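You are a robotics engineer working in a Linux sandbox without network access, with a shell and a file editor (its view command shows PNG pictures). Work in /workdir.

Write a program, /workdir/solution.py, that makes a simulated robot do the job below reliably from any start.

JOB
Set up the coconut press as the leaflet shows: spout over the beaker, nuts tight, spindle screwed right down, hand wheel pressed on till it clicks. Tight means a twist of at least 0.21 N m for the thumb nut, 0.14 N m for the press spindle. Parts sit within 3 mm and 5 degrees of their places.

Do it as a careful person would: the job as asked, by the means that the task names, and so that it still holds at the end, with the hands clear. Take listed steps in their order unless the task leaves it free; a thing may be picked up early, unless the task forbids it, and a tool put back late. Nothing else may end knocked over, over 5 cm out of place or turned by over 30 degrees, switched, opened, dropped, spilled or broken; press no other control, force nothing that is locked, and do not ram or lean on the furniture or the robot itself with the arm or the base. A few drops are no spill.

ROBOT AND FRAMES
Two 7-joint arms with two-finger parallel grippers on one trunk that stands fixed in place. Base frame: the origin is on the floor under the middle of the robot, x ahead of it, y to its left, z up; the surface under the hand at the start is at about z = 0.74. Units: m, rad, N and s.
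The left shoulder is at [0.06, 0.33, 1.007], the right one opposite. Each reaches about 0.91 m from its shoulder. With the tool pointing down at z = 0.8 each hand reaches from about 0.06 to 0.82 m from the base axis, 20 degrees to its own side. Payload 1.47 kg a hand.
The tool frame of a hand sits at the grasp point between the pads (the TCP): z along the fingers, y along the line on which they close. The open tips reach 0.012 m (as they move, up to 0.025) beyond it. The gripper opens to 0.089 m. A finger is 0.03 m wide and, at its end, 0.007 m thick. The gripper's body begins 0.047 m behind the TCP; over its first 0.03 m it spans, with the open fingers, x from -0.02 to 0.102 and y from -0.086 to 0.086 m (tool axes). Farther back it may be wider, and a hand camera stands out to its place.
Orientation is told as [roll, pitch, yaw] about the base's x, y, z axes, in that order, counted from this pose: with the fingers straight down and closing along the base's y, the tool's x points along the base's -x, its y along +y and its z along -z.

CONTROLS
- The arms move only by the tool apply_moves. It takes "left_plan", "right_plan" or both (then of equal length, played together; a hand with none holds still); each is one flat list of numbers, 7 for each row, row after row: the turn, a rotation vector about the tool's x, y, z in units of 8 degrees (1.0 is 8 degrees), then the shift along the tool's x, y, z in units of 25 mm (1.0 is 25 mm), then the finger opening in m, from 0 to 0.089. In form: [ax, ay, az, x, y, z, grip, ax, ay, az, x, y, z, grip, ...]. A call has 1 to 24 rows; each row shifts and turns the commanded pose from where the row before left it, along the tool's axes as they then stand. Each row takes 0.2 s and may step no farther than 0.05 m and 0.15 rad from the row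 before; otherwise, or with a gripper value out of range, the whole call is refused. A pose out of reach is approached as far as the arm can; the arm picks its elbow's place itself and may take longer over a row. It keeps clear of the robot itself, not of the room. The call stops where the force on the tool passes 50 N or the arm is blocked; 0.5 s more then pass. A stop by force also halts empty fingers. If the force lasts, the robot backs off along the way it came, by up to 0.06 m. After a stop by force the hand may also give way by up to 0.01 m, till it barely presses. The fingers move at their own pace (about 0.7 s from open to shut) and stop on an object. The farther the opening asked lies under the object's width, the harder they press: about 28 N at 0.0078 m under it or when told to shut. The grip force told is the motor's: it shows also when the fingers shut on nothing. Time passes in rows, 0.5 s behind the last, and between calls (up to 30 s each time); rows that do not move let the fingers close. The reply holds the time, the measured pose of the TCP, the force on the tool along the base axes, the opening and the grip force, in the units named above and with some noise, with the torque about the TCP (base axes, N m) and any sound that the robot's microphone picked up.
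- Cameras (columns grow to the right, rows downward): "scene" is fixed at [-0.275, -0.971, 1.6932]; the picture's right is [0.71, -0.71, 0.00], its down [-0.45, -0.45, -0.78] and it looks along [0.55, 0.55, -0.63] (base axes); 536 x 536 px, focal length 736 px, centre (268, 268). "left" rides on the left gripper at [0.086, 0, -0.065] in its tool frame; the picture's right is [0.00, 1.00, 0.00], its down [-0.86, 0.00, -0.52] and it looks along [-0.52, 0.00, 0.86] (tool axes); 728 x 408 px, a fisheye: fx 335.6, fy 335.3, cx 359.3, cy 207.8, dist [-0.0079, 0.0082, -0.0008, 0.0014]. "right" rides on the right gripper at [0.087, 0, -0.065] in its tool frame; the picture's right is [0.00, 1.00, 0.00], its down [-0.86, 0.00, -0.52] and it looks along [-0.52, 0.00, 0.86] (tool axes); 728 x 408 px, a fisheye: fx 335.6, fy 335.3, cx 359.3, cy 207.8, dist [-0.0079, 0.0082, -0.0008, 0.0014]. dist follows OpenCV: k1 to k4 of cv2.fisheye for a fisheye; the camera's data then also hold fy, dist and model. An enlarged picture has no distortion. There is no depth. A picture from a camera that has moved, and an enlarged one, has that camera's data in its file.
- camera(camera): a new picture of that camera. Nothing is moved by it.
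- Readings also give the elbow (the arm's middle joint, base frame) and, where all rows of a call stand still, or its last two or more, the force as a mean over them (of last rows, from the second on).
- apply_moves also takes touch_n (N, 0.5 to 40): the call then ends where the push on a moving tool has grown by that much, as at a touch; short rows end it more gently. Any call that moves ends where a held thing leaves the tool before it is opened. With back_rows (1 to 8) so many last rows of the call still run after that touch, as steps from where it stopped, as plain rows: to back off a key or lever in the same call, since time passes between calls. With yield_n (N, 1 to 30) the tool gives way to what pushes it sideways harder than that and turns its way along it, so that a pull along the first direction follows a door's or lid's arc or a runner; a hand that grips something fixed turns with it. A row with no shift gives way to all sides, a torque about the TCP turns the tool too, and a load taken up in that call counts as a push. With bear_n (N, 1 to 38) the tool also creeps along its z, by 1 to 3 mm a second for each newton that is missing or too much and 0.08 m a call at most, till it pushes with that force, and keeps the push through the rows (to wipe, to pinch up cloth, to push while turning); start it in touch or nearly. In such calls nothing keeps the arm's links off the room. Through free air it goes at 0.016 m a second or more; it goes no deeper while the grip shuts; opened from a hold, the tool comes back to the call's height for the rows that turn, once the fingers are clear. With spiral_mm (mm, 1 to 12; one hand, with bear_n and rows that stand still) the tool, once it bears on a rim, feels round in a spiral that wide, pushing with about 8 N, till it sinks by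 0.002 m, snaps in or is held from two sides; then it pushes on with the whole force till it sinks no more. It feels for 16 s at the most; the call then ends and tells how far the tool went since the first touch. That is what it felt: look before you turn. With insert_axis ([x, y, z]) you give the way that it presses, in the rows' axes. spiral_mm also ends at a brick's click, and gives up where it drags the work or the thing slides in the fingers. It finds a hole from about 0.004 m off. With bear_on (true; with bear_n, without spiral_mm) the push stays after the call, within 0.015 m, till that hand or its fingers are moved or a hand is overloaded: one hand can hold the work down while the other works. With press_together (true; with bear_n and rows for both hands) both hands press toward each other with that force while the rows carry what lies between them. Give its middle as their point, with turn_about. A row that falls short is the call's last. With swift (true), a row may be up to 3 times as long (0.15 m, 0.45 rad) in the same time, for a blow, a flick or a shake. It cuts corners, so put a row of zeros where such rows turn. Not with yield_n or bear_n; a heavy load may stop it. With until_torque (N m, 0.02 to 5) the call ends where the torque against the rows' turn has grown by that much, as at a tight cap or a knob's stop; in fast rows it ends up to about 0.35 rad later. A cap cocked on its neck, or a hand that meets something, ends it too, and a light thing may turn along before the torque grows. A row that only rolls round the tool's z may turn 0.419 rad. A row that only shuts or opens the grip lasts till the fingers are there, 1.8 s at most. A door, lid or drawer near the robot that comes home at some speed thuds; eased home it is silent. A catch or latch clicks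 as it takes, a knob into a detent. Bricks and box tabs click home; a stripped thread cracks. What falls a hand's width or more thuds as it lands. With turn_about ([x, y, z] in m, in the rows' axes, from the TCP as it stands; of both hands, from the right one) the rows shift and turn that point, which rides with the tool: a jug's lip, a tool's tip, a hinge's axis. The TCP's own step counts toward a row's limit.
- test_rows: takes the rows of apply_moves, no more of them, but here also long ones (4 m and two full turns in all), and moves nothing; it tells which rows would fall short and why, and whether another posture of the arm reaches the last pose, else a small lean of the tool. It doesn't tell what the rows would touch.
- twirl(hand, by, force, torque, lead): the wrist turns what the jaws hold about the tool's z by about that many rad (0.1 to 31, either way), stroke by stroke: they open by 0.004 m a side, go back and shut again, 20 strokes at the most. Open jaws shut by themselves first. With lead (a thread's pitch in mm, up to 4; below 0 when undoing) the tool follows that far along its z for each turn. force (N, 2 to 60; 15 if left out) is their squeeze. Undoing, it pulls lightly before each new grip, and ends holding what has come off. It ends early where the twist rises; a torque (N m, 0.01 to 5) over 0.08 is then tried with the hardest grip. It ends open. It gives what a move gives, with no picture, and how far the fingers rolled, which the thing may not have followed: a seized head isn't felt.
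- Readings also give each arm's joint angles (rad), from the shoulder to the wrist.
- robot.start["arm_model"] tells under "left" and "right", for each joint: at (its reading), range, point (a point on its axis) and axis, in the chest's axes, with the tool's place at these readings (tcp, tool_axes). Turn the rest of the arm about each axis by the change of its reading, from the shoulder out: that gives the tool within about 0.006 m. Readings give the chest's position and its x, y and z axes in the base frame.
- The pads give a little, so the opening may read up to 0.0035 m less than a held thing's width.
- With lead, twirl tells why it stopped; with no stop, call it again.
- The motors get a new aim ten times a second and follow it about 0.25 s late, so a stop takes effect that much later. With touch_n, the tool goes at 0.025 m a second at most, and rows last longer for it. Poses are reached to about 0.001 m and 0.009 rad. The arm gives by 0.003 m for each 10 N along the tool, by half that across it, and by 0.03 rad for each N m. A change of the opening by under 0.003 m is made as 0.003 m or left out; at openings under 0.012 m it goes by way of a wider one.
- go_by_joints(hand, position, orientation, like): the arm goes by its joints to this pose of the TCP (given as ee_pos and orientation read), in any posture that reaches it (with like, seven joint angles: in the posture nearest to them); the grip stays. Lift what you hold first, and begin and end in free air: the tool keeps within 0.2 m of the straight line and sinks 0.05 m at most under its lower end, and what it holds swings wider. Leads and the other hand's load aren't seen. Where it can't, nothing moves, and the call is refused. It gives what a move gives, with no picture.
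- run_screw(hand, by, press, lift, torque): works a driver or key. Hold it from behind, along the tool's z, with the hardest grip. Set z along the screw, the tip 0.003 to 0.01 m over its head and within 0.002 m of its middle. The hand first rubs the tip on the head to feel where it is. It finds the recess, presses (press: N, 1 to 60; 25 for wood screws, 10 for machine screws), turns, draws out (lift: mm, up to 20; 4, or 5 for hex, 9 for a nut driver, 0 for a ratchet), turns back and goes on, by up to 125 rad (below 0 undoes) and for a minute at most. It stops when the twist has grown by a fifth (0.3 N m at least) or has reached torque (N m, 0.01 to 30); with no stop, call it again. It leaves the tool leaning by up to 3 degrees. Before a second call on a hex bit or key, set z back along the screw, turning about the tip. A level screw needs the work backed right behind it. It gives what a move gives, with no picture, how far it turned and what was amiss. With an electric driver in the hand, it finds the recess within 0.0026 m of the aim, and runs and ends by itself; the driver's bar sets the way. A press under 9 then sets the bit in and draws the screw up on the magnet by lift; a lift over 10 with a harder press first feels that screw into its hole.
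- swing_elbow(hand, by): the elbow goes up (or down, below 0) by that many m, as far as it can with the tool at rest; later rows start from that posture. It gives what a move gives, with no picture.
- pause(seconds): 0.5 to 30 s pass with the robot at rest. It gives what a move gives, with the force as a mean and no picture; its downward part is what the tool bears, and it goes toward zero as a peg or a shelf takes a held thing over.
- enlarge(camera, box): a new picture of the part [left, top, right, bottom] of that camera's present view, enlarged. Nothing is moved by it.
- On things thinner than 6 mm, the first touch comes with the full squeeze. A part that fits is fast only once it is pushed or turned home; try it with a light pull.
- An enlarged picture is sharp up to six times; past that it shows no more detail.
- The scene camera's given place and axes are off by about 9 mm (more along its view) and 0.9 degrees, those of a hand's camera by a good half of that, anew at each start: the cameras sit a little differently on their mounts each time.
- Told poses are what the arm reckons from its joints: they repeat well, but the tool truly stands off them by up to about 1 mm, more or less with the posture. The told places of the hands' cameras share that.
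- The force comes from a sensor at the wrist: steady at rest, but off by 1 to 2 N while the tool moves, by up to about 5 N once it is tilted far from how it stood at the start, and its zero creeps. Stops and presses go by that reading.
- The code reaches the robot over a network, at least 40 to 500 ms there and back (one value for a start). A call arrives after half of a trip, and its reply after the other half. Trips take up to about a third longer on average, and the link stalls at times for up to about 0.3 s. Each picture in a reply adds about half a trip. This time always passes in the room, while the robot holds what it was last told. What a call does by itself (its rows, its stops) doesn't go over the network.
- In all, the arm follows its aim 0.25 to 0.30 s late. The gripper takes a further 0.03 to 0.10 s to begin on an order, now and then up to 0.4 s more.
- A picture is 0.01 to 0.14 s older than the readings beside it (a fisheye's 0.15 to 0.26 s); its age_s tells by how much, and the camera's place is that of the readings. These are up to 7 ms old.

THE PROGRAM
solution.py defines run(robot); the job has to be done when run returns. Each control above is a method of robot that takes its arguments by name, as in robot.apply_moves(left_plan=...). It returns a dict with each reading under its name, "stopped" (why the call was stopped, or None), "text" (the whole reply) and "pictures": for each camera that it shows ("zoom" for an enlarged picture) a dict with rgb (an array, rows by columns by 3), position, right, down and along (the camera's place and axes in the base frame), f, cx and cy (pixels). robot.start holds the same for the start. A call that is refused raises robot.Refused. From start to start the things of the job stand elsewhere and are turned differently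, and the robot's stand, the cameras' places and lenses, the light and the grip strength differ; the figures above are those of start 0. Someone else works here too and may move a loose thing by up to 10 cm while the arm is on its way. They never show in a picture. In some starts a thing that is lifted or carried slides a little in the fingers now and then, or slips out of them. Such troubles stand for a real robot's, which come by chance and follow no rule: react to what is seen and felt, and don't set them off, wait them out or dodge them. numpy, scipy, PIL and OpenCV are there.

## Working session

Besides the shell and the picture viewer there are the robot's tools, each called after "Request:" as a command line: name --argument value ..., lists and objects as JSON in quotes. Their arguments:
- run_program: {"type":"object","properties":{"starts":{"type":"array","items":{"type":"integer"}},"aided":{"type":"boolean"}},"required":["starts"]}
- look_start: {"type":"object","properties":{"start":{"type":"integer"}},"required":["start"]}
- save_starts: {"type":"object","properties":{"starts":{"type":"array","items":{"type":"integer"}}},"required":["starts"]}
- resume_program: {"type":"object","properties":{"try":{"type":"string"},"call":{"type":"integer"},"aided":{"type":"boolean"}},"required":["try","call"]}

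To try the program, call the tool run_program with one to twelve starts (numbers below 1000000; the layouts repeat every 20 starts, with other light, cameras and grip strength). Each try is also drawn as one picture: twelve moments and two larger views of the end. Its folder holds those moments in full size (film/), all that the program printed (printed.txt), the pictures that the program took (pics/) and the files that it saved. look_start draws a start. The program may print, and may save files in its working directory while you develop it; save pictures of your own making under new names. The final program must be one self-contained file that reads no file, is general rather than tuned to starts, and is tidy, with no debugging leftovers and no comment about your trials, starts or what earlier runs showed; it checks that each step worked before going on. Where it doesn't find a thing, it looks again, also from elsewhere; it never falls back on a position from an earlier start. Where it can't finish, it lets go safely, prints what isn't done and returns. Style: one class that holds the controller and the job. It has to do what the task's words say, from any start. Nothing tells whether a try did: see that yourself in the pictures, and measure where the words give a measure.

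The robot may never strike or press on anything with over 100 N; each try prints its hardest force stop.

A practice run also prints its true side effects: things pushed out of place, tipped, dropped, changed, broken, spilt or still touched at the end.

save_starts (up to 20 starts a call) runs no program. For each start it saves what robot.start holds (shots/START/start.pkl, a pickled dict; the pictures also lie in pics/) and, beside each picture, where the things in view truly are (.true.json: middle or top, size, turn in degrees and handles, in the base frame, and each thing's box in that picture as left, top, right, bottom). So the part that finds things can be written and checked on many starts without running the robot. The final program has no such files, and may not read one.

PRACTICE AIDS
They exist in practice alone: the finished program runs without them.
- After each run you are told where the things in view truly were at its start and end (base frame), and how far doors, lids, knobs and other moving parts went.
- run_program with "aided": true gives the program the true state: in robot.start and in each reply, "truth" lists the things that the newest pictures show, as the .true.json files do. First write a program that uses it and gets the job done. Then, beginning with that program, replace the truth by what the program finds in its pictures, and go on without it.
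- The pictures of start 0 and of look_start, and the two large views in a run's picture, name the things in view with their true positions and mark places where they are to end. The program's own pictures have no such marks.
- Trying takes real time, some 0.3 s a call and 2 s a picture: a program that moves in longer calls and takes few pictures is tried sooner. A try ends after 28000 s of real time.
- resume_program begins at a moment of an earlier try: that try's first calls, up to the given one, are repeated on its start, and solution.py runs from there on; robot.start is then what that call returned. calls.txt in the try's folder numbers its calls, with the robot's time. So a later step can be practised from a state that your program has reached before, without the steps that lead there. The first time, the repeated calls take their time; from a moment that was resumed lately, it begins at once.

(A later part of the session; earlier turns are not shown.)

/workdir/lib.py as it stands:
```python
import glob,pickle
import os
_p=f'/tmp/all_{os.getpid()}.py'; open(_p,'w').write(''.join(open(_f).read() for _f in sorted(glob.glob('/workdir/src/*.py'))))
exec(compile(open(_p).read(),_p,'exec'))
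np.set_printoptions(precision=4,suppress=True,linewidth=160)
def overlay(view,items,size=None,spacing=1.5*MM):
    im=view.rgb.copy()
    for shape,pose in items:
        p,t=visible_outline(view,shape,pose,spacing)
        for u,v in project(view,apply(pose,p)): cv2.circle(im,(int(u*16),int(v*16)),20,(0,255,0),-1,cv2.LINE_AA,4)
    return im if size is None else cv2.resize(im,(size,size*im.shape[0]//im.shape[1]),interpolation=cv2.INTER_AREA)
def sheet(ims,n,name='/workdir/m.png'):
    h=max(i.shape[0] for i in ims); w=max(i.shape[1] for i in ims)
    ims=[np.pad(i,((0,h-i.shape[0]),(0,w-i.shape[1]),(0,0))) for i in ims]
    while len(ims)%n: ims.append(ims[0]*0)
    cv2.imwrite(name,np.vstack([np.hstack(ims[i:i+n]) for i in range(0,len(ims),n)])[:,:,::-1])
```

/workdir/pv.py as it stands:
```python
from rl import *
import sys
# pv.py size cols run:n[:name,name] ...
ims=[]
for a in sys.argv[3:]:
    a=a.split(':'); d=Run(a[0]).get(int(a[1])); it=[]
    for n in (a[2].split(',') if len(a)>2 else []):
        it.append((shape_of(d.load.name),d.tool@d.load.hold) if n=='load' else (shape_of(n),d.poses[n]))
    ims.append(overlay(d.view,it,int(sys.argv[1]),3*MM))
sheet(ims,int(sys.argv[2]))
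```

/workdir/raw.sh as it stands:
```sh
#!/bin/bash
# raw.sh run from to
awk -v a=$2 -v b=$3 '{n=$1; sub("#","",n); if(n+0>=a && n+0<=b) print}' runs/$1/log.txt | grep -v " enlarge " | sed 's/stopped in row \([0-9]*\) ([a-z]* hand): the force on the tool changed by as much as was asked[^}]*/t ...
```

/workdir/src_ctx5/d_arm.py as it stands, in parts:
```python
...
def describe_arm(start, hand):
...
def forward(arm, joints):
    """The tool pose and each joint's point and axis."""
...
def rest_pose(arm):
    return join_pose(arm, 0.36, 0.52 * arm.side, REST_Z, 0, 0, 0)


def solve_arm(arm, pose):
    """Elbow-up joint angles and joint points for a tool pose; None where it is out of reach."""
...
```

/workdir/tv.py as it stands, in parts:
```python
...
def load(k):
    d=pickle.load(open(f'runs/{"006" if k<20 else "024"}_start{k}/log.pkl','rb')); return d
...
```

Request:
run_program --starts '[6]' --aided true

```text
start 6: the program ran to its end; ended at 71 s after 267 calls; force stops 0; side effects: none; picture: runs/030_start6/film.png
truly, at the start (base frame, m): coconut press base middle [0.542, -0.057, 0.838], turned -98.0 degrees; milk beaker middle [0.487, 0.14, 0.76], turned 157.0 degrees; spout pan middle [0.636, 0.142, 0.753], turned 103.0 degrees; press basket middle [0.602, 0.29, 0.771], turned 62.0 degrees; grated coconut cake middle [0.449, 0.288, 0.768], turned -102.0 degrees; pressing plate middle [0.367, -0.134, 0.759], turned -166.0 degrees; cross bar middle [0.664, -0.331, 0.75], turned -86.0 degrees; thumb nut middle [0.436, -0.329, 0.748], turned 152.0 degrees; thumb nut middle [0.403, -0.425, 0.748], turned 113.0 degrees; press spindle middle [0.497, -0.179, 0.752], turned 176.0 degrees; hand wheel middle [0.568, -0.364, 0.756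], turned 91.0 degrees; coconut dish middle [0.449, 0.288, 0.745], turned -102.0 degrees; spindle holder middle [0.525, -0.26, 0.755], turned -90.0 degrees; leaflet middle [0.841, 0.081, 0.873], turned -90.0 degrees
truly, at the end (base frame, m): coconut press base middle [0.542, -0.057, 0.838], turned -98.0 degrees; milk beaker middle [0.487, 0.14, 0.76], turned 157.0 degrees; spout pan middle [0.636, 0.142, 0.753], turned 103.0 degrees; press basket middle [0.602, 0.29, 0.771], turned 62.0 degrees; grated coconut cake middle [0.449, 0.288, 0.768], turned -102.0 degrees; pressing plate middle [0.367, -0.134, 0.759], turned -166.0 degrees; cross bar middle [0.664, -0.331, 0.75], turned -86.0 degrees; thumb nut middle [0.436, -0.329, 0.748], turned 152.0 degrees; thumb nut middle [0.403, -0.425, 0.748], turned 113.0 degrees; press spindle middle [0.497, -0.179, 0.752], turned 176.0 degrees; hand wheel middle [0.568, -0.364, 0.756], turned 91.0 degrees; coconut dish middle [0.449, 0.288, 0.745], turned -102.0 degrees; spindle holder middle [0.525, -0.26, 0.755], turned -90.0 degrees
far [ 0.91  -0.621  1.12 ] [ 0.644 -0.573  1.095] time_s: 67.5
left_ee_pos: [0.3597, 0.5202, 1.0695]
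left_orientation: [0.002, 0.0, -2.578]
left_force: [0.1, 0.0, -0.1]
left_moment: [0.02, 0.03, 0.0]
left_finger_gap: 0.0887
left_finger_force: 0.2
left_joint angles: [-0.543, -0.421, -0.017, 2.155, -0.007, 1.407, 0.005]
left_elbow: [-0.0021, 0.2938, 1.2959]
right_ee_pos: [0.644, -0.5725, 1.0948]
right_orientation: [-0.002, 0.002, 2.63]
right_force: [-0.6, 0.4, 0.4]
right_moment: [-0.05, -0.07, -0.02]
right_finger_gap: 0.0887
right_finger_force: 0.0
right_joint angles: [-0.401, 0.876, 0.037, 0.354, -0.028, 1.908, 0.124]
right_elbow: [0.299, -0.4289, 1.154]
right hand out of reach, approached as far as the arm can: row 10 (row 10: the arm is stretched; short by 0.006 m and 0.0 rad)
right joints allow a turn about the tool's z of: [2.967, -3.142]
chest position: [-0.0002, -0.0, 1.0072]
chest axes: [[1.0, 0.0, 0.0001], [0.0, 1.0, -0.0001], [-0.0001, 0.0001, 1.0]]
back [ 0.583 -0.572  1.094] time_s: 69.1
left_ee_pos: [0.36, 0.5199, 1.0695]
left_orientation: [0.002, 0.0, -2.58]
left_force: [0.5, -0.2, -0.1]
left_moment: [0.03, 0.07, 0.0]
left_finger_gap: 0.0887
left_finger_force: 0.2
left_joint angles: [-0.543, -0.419, -0.017, 2.155, -0.007, 1.407, 0.005]
left_elbow: [-0.0021, 0.2938, 1.
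[ 0.36  -0.52   1.069]
```

```bash
cd /workdir && head -c 1500 runs/030_start6/log.txt; echo; sed 's/^[^]]*\][^]]*\]//; s/[0-9.-]\+//g' runs/030_start6/log.txt | cut -c1-260 | sort | uniq -c | sort -rn | head -12
```

```text
[ 0.21  -0.444  0.961] [ 0.174 -0.357  1.201] every row is in reach
[0.247 0.063 0.922] [0.335 0.147 1.15 ] every row is in reach
[0.358 0.127 0.842] [0.369 0.032 1.082] every row is in reach
[ 0.232 -0.057  0.861] [ 0.272 -0.127  1.106] every row is in reach
[0.449 0.242 0.811] [0.329 0.177 1.031] every row is in reach
[ 0.301 -0.199  1.001] [ 0.195 -0.068  1.196] every row is in reach
[0.228 0.005 0.854] [ 0.195 -0.061  1.102] every row is in reach
[0.434 0.265 1.03 ] [0.274 0.116 1.168] every row is in reach
[0.249 0.02  0.973] [ 0.418 -0.028  1.162] every row is in reach
[0.222 0.067 0.804] [0.221 0.038 1.06 ] every row is in reach
[0.269 0.137 0.912] [0.231 0.088 1.163] every row is in reach
[0.249 0.048 1.002] [ 0.141 -0.126  1.159] every row is in reach
[0.214 0.055 0.934] [0.094 0.188 1.12 ] right hand would fall short: row 12 (row 12: the arm would meet the other arm; short by 0.059 m and 0.262 rad; no clear posture reaches the last pose from here; it does with the tool turned by [-0.14, 0.244, -0.436] rad about the base axes)
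[ 0.398 -0.138  1.023] [ 0.291 -0.206  1.248] every row is in reach
[0.261 0.024 0.878] [0.382 0.061 1.103] every row is in reach
[0.425 0.067 0.802] [ 0.336 -0.004  1.034] every row is in reach
[ 0.214 -0.385  1.035] [ 0.207 -0.277  1.27 ] every row is in reach
[0.442 0.226 1.002] [0.254 0.143 1.158] every row is in reach
[0.313 0.292 0.851] [0.282 0.197 1.09 ] every row is in reach
[0.472 0.205 0.951] [0.332 0.052 1.103] every row is in reach
    249  every row is in reach
      5  right hand would fall short: row  (row : the arm would meet the other arm; short by  m and  rad; no clear posture reaches the last pose from here; it does with the tool turned by [, , ] rad about the base axes)
      2  right hand would fall short: row ,  (row : the arm would meet the other arm; short by  m and  rad; no clear posture reaches the last pose from here; it does with the tool turned by [, , ] rad about the base axes)
      2  right hand would fall short: row ,  (row : the arm would meet the other arm; short by  m and  rad; no clear posture reaches the last pose from here)
      1  right hand would fall short: row , ,  (row : the arm would meet the robot's body; short by  m and  rad; no clear posture reaches the last pose from here)
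      1  right hand would fall short: row , ,  (row : the arm would meet the other arm; short by  m and  rad; no clear posture reaches the last pose from here)
```

```bash
cd /workdir && grep "fall short" runs/030_start6/log.txt | sed 's/right hand would fall short//' | cut -c1-150; cat > /tmp/p.py <<'E'
from lib import *
np.set_printoptions(precision=3,suppress=True,linewidth=200)
D=pickle.load(open('runs/030_start6/probe.pkl','rb'))
for g,s,t in sorted(D,key=lambda d:d[1][1][5][0])[:45]:
    print(g[:3,3],'w',s[1][5],'e',s[1][3],'OK' if 'every' in t else 'XX')
s0=pickle.load(open('shots/6/start.pkl','rb')); arm=describe_arm(s0,'right'); L=describe_arm(s0,'left')
for J in ([0.8,0.5,0.6,2.,-1.3,1.3,2.4],[0.9,0.6,0.6,2.,-1.,1.4,1.7]):
    t,p,_=forward(arm,np.array(J)); print(t[:3,3],'w',p[5],'e',p[3], 'model', solve_arm(arm,t)[1][3])
print(solve_arm(L,rest_pose(L))[1])
E
PYTHONPATH=. python3 /tmp/p.py
```

```text
[0.214 0.055 0.934] [0.094 0.188 1.12 ] : row 12 (row 12: the arm would meet the other arm; short by 0.059 m and 0.262 rad; no clear posture reaches t
[0.225 0.166 0.893] [0.136 0.277 1.109] : row 12 (row 12: the arm would meet the other arm; short by 0.064 m and 0.07 rad; no clear posture reaches th
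[0.203 0.116 0.884] [0.153 0.205 1.121] : row 12 (row 12: the arm would meet the other arm; short by 0.024 m and 0.052 rad; no clear posture reaches t
[0.272 0.272 0.872] [0.073 0.266 1.036] : row 10, 11, 12 (row 10: the arm would meet the other arm; short by 0.004 m and 0.017 rad; no clear posture r
[0.319 0.231 0.972] [0.104 0.203 1.113] : row 11, 12 (row 11: the arm would meet the other arm; short by 0.011 m and 0.017 rad; no clear posture reach
[0.315 0.244 1.012] [0.131 0.154 1.17 ] : row 12 (row 12: the arm would meet the other arm; short by 0.029 m and 0.035 rad; no clear posture reaches t
[0.24  0.249 1.007] [0.037 0.177 1.149] : row 11, 12 (row 11: the arm would meet the other arm; short by 0.01 m and 0.017 rad; no clear posture reache
[0.247 0.227 0.89 ] [0.096 0.106 1.061] : row 12 (row 12: the arm would meet the other arm; short by 0.012 m and 0.052 rad; no clear posture reaches t
[0.227 0.249 0.886] [0.028 0.23  1.049] : row 10, 11, 12 (row 10: the arm would meet the robot's body; short by 0.02 m and 0.052 rad; no clear posture
[0.25  0.239 0.797] [0.142 0.17  1.021] : row 11, 12 (row 11: the arm would meet the other arm; short by 0.004 m and 0.017 rad; no clear posture reach
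[0.21  0.272 0.953] [0.15  0.116 1.149] : row 11, 12 (row 11: the arm would meet the other arm; short by 0.016 m and 0.052 rad; no clear posture reachTraceback (most recent call last):
  File "/tmp/p.py", line 1, in <module>
    from lib import *
  File "/workdir/lib.py", line 4, in <module>
    exec(compile(open(_p).read(),_p,'exec'))
    ~~~~^^^^^^^^^^^^^^^^^^^^^^^^^^^^^^^^^^^^
  File "/tmp/all_7525.py", line 10, in <module>
    import cv2
ModuleNotFoundError: No module named 'cv2'
```

View /workdir/runs/029_start6/film.png

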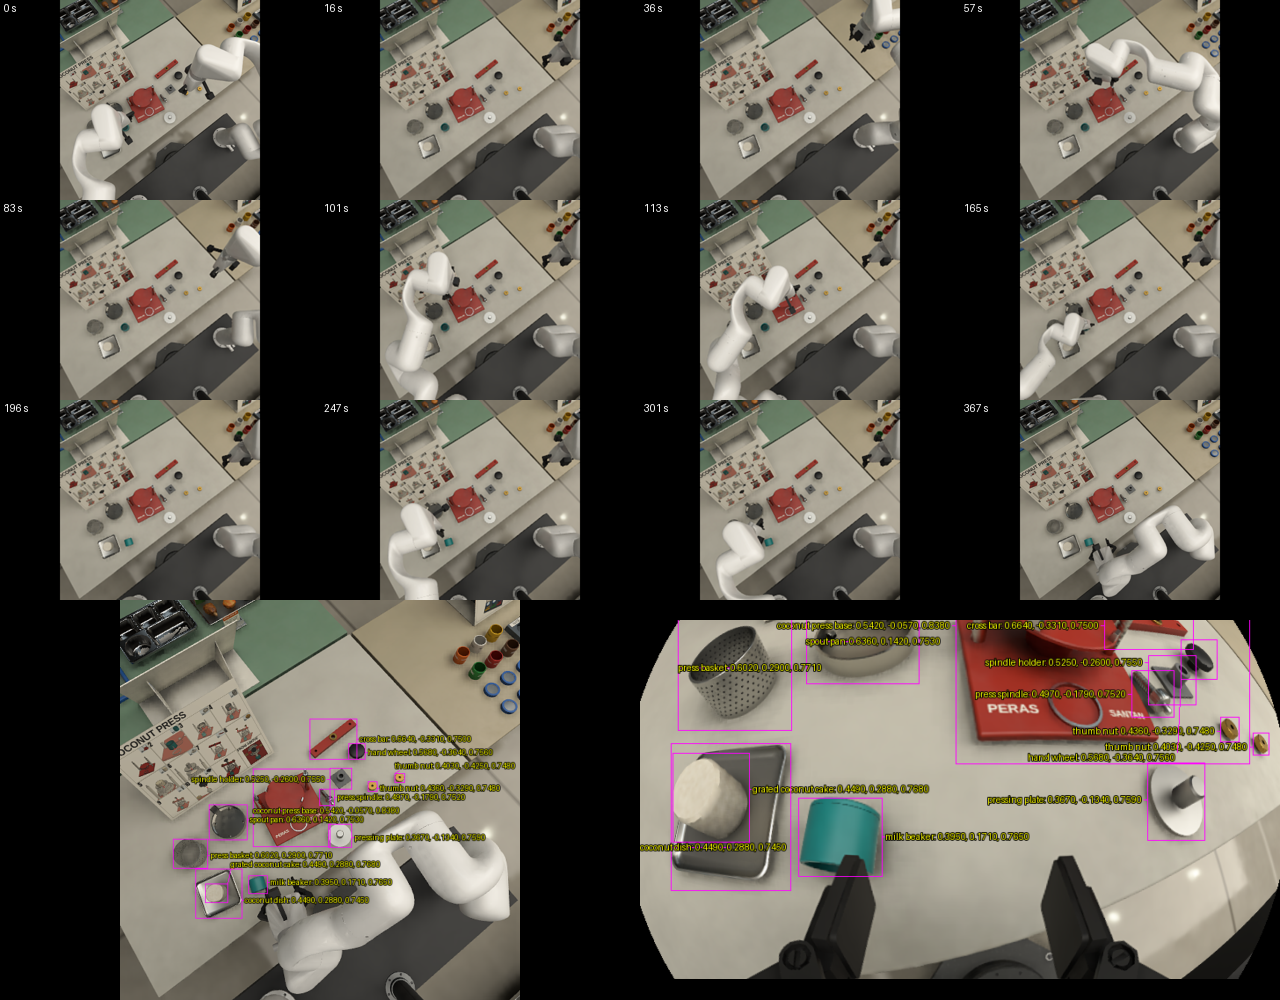

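```bash
cd /workdir && python3 pv.py 500 3 029_start14:279:cake 029_start14:282:cake 029_start14:229:cake
```

```text
(no output)
```

View /workdir/m.png

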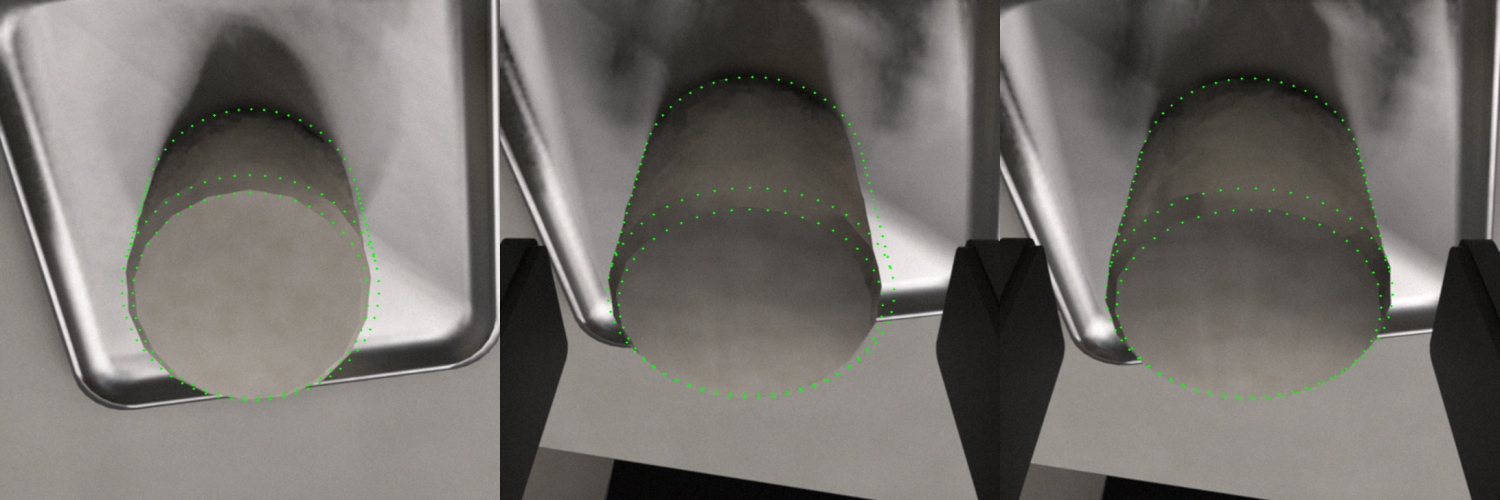

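```bash
cd /workdir && for d in runs/029_start{4,7,8,10,12,13,14,15,18,19} runs/02[5-8]*; do echo -n "$d: "; awk '/> place cake/{f=1} /> place plate/{f=0} f' $d/log.txt 2>/dev/null | grep -o " g 4[6-9]\.[0-9] [0-9.]*\| g 5[0-2]\.[0-9] [0-9.]*" | head -8 | tr '\n' ';'; echo; done; ./raw.sh 029_start14 226 236; grep -ih "dent\|spoil\|squash" runs/*/*.txt | head; ls runs/029_start14
```

```text
runs/029_start4:  g 47.6 2.9; g 47.6 2.4; g 47.6 2.9; g 47.6 2.9; g 47.6 2.7; g 47.6 2.1; g 47.6 2.1; g 47.6 2.8;
runs/029_start7:  g 47.2 3.8; g 47.2 3.1; g 47.2 2.5; g 47.2 2.9; g 47.2 2.2; g 47.2 2.5; g 47.2 2.7; g 47.2 2.4;
runs/029_start8:  g 47.9 2.8; g 47.9 2.6; g 47.9 2.7; g 47.9 2.3; g 47.3 3.5; g 47.3 2.4; g 47.3 2.6; g 47.3 2.7;
runs/029_start10:  g 47.6 3.4; g 47.6 2.9; g 47.6 3.4; g 47.6 3.1; g 47.6 3.1; g 47.6 3.5; g 47.6 3.3; g 47.6 2.7;
runs/029_start12:  g 47.5 3.3; g 47.5 2.7; g 47.5 2.5; g 47.5 2.7; g 47.5 2.3; g 47.5 2.4; g 47.5 3.0; g 47.5 3.0;
runs/029_start13:  g 47.6 2.6; g 47.6 2.1; g 47.6 2.2; g 47.6 2.5; g 47.6 2.8; g 47.6 2.5; g 47.6 2.1; g 47.6 2.0;
runs/029_start14:  g 47.6 3.2; g 47.6 2.7; g 46.2 0.1;
runs/029_start15:  g 47.5 3.3; g 47.5 1.9; g 47.5 2.6; g 47.5 2.2; g 47.3 2.9; g 47.3 2.7; g 47.3 2.7; g 47.3 2.5;
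runs/029_start18:  g 47.6 3.0; g 47.6 2.7; g 47.6 3.1; g 47.6 3.1; g 47.6 3.3; g 47.6 3.1; g 47.6 3.1; g 47.6 2.7;
runs/029_start19:  g 48.1 3.7; g 47.6 2.3; g 48.1 2.8; g 48.1 3.3; g 47.6 3.1; g 47.6 2.9; g 47.6 3.4; g 47.6 2.9;
runs/025_start28:  g 48.4 2.6; g 48.4 2.4; g 48.4 2.9; g 48.4 2.3; g 48.4 2.8; g 48.4 2.5; g 48.4 2.0; g 48.4 2.8;
runs/025_start3:  g 48.5 2.4; g 48.5 2.1; g 48.5 2.1; g 48.5 1.7; g 48.5 2.3; g 48.5 2.5; g 48.5 1.8; g 48.5 2.4;
runs/025_start9:  g 48.8 2.8; g 48.4 2.0; g 48.4 2.3; g 48.4 2.4; g 48.4 2.2; g 48.4 2.4; g 48.4 2.7; g 48.4 2.1;
runs/026_start17:  g 48.8 2.2; g 48.3 2.4; g 48.3 1.8; g 48.3 1.5; g 48.3 1.8; g 48.3 2.1; g 48.3 2.3; g 48.3 2.0;
runs/026_start28:  g 48.4 3.0; g 48.4 2.6; g 48.4 2.4; g 48.4 2.8; g 48.4 2.1; g 48.4 2.1; g 48.4 2.6; g 48.0 3.1;
runs/026_start3:  g 48.5 2.4; g 48.5 1.5; g 48.5 2.2; g 48.5 1.9; g 48.5 2.3; g 48.5 2.4; g 48.5 2.4; g 48.5 1.7;
runs/026_start9:  g 48.8 2.3; g 48.4 2.5; g 48.4 2.2; g 48.4 2.4; g 48.4 2.2; g 48.4 1.6; g 48.4 2.5; g 48.4 3.0;
runs/027_start17:  g 48.8 2.2; g 48.3 2.2; g 48.1 0.0;
runs/027_start28:  g 48.4 2.7; g 48.0 2.5; g 48.0 2.5; g 48.0 2.9; g 48.0 2.4; g 48.0 2.7; g 48.0 2.3; g 48.0 2.8;
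runs/027_start3:  g 48.5 2.6; g 48.5 2.1; g 48.5 1.9; g 48.5 1.9; g 48.5 1.9; g 48.5 1.9; g 48.5 1.9; g 48.5 1.7;
runs/027_start9:  g 48.4 2.3; g 48.4 2.2; g 48.4 2.5; g 48.4 2.4; g 48.4 2.2; g 48.4 2.4; g 48.4 1.9; g 48.4 2.0;
runs/028_start0:  g 47.5 2.6; g 47.5 2.4; g 47.5 2.9; g 47.5 2.8; g 47.5 3.2; g 47.5 2.6; g 47.5 2.8; g 47.5 2.9;
runs/028_start1: 
runs/028_start11:  g 48.0 3.9; g 49.2 9.0; g 47.2 3.0; g 47.2 2.9; g 47.2 2.8; g 47.2 3.0; g 47.2 3.4; g 47.2 3.0;
runs/028_start16:  g 48.1 3.1; g 47.7 2.8; g 47.7 2.9; g 47.7 2.7; g 47.7 3.1; g 47.7 2.9; g 47.7 2.6; g 47.7 3.0;
runs/028_start17:  g 48.1 2.8; g 47.1 1.8; g 47.1 2.2; g 47.1 2.1; g 47.1 2.5; g 47.1 2.1; g 47.1 3.1; g 47.1 2.3;
runs/028_start2:  g 47.5 1.8; g 47.5 1.8; g 47.5 1.1; g 47.5 1.4; g 47.5 1.6; g 47.5 1.3; g 47.5 1.9; g 47.5 1.5;
runs/028_start3:  g 47.2 3.4; g 47.2 2.6; g 47.2 2.8; g 47.2 3.5; g 47.2 2.6; g 47.2 2.9; g 47.2 2.6; g 47.2 2.4;
runs/028_start5:  g 47.6 3.4; g 47.3 2.1; g 47.3 2.6; g 47.3 2.2; g 47.3 2.4; g 47.3 2.5; g 47.3 2.6; g 47.3 2.4;
runs/028_start9:  g 47.2 3.6; g 47.2 3.6; g 47.2 3.5; g 47.2 3.8; g 47.2 3.3; g 47.2 3.8; g 47.2 3.5; g 47.2 3.5;
#226 < measure cake 0.69 err [0.3 0.  0. ] lean 0.0/0 true [0.4, 0.45, 0.768] (0.2s)
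  #227 t462 l {'touch_n': 4} p [399.9 450.7  63.8] o [0.002, 0.002, -2.88] F [-0.1, 0.6, 0.3] M [-0.09, -0.02, 0.02] g 74.5 0.2 
#229 < measure cake 0.49 err [0.5 0.3 0. ] lean 0.0/0 true [0.4, 0.45, 0.768] (0.2s)
  #230 t465 l  p [400.4 450.4  64.6] o [0.002, 0.004, -2.88] F [0.0, 0.7, 2.3] M [-0.1, -0.03, 0.01] g 47.6 3.2 
  #231 t467 l {'touch_n': 12} p [399.7 450.5  68.7] o [0.002, 0.002, -2.88] F [-0.1, 0.5, -0.3] M [-0.08, -0.02, 0.01] g 47.6 2.7 
  #232 t469 l  p [400.5 450.3 144.2] o [0.003, 0.002, -2.88] F [-0.1, 0.7, 0.5] M [-0.11, -0.02, 0.01] g 46.2 0.1 {'stopped': 'stopped in row 7 (left hand): the held thing left the tool; the commanded pose is now the measured one'
#232 !! place stopped in row 7 (left hand): the held thing left the tool; the commanded pose is now the measured one
#232 t469/897 > free_hand 
  #233 t470 l  p [400.6 450.3 144.1] o [0.003, 0.002, -2.88] F [-0.1, 0.8, 0.4] M [-0.13, -0.02, 0.01] g 57.1 0.0 
  #234 t471 l  p [400.5 450.3 144.1] o [0.003, 0.002, -2.88] F [0.0, 0.6, 0.4] M [-0.1, -0.01, 0.01] g 88.7 0.1 
  #235 t474 l  p [400.1 450.3 219.2] o [0.003, 0.002, -2.88] F [0.2, 0.4, 0.5] M [-0.07, 0.0, 0.0] g 88.7 0.0 
#235 t474/905 > look_around cake
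  #236 t477 l  p [500.6 540.5 319.9] o [0.0, 0.0, -1.566] F [-0.2, 0.8, 0.3] M [-0.12, -0.03, 0.01] g 88.7 0.1 
calls.txt
film
film.png
log.txt
pics
printed.txt
snap.pkl
solution.py
```

```bash
cd /workdir && A=""; for r in 029_start4 029_start7 029_start12 029_start13 029_start18 026_start9; do n=$(grep -m1 "< is_seated cake True" runs/$r/log.txt | cut -d' ' -f1 | tr -d '#'); A="$A $r:$n:cake"; grep -m1 "< is_seated cake True" runs/$r/log.txt | cut -c1-130; done; python3 pv.py 450 3 $A
```

```text
#282 < is_seated cake True off [-0.3  1.4  0. ] ['0.75 z70.0 l0.0', '0.76 z70.7 l0.8'] err [0.3 0.5 0. ] lean 0.0/0 true [0.478, -
#262 < is_seated cake True off [ 0.  -0.1  0. ] ['0.78 z70.0 l0.0', '0.79 z71.0 l0.5'] err [ 0.6 -0.7  0. ] lean 0.0/0 true [0.492
#302 < is_seated cake True off [-0.6  0.3  0. ] ['0.76 z70.0 l0.0', '0.75 z70.1 l0.7'] err [-0.4 -0.6  0. ] lean 0.0/0 true [0.464
#215 < is_seated cake True off [-0.1 -0.6  0. ] ['0.75 z70.0 l0.0', '0.81 z71.4 l0.6'] err [ 0.5 -0.2  0. ] lean 0.0/0 true [0.47,
#252 < is_seated cake True off [2.2 0.1 0. ] ['0.80 z70.0 l0.0', '0.79 z70.7 l0.3'] err [0.5 0.  0. ] lean 0.0/0 true [0.583, 0.07Traceback (most recent call last):
  File "/workdir/pv.py", line 6, in <module>
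    a=a.split(':'); d=Run(a[0]).get(int(a[1])); it=[]
                                    ~~~^^^^^^
ValueError: invalid literal for int() with base 10: ''
```

View /workdir/m.png

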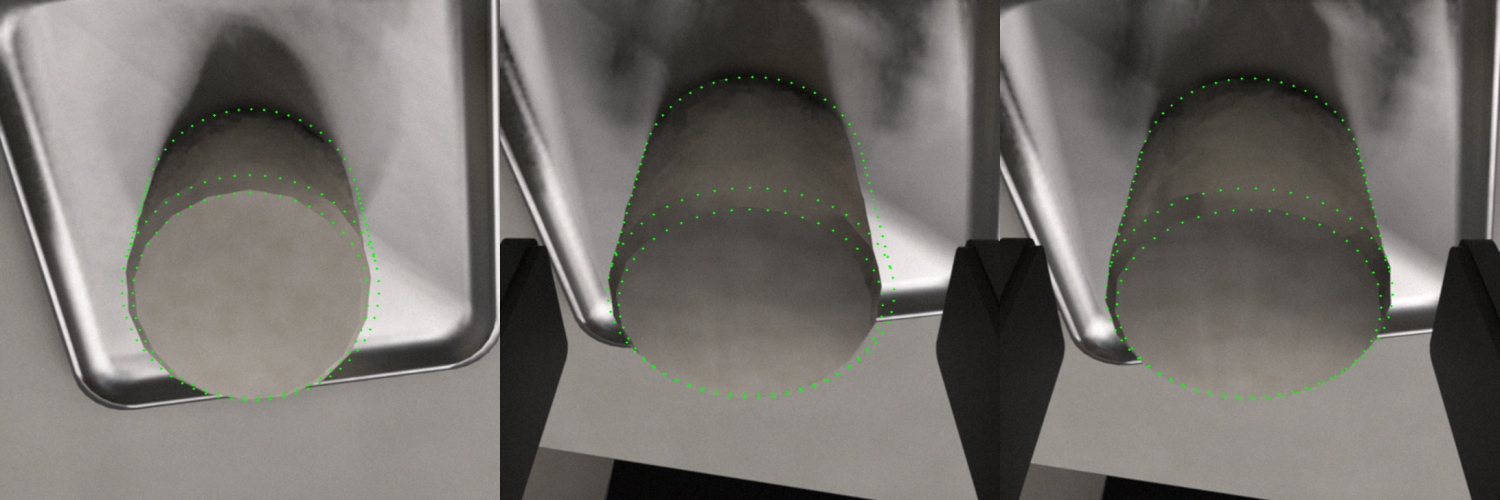

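```bash
cd /workdir && python3 pv.py 500 3 029_start4:282:cake 029_start7:262:cake 029_start12:302:cake
```

```text
(no output)
```

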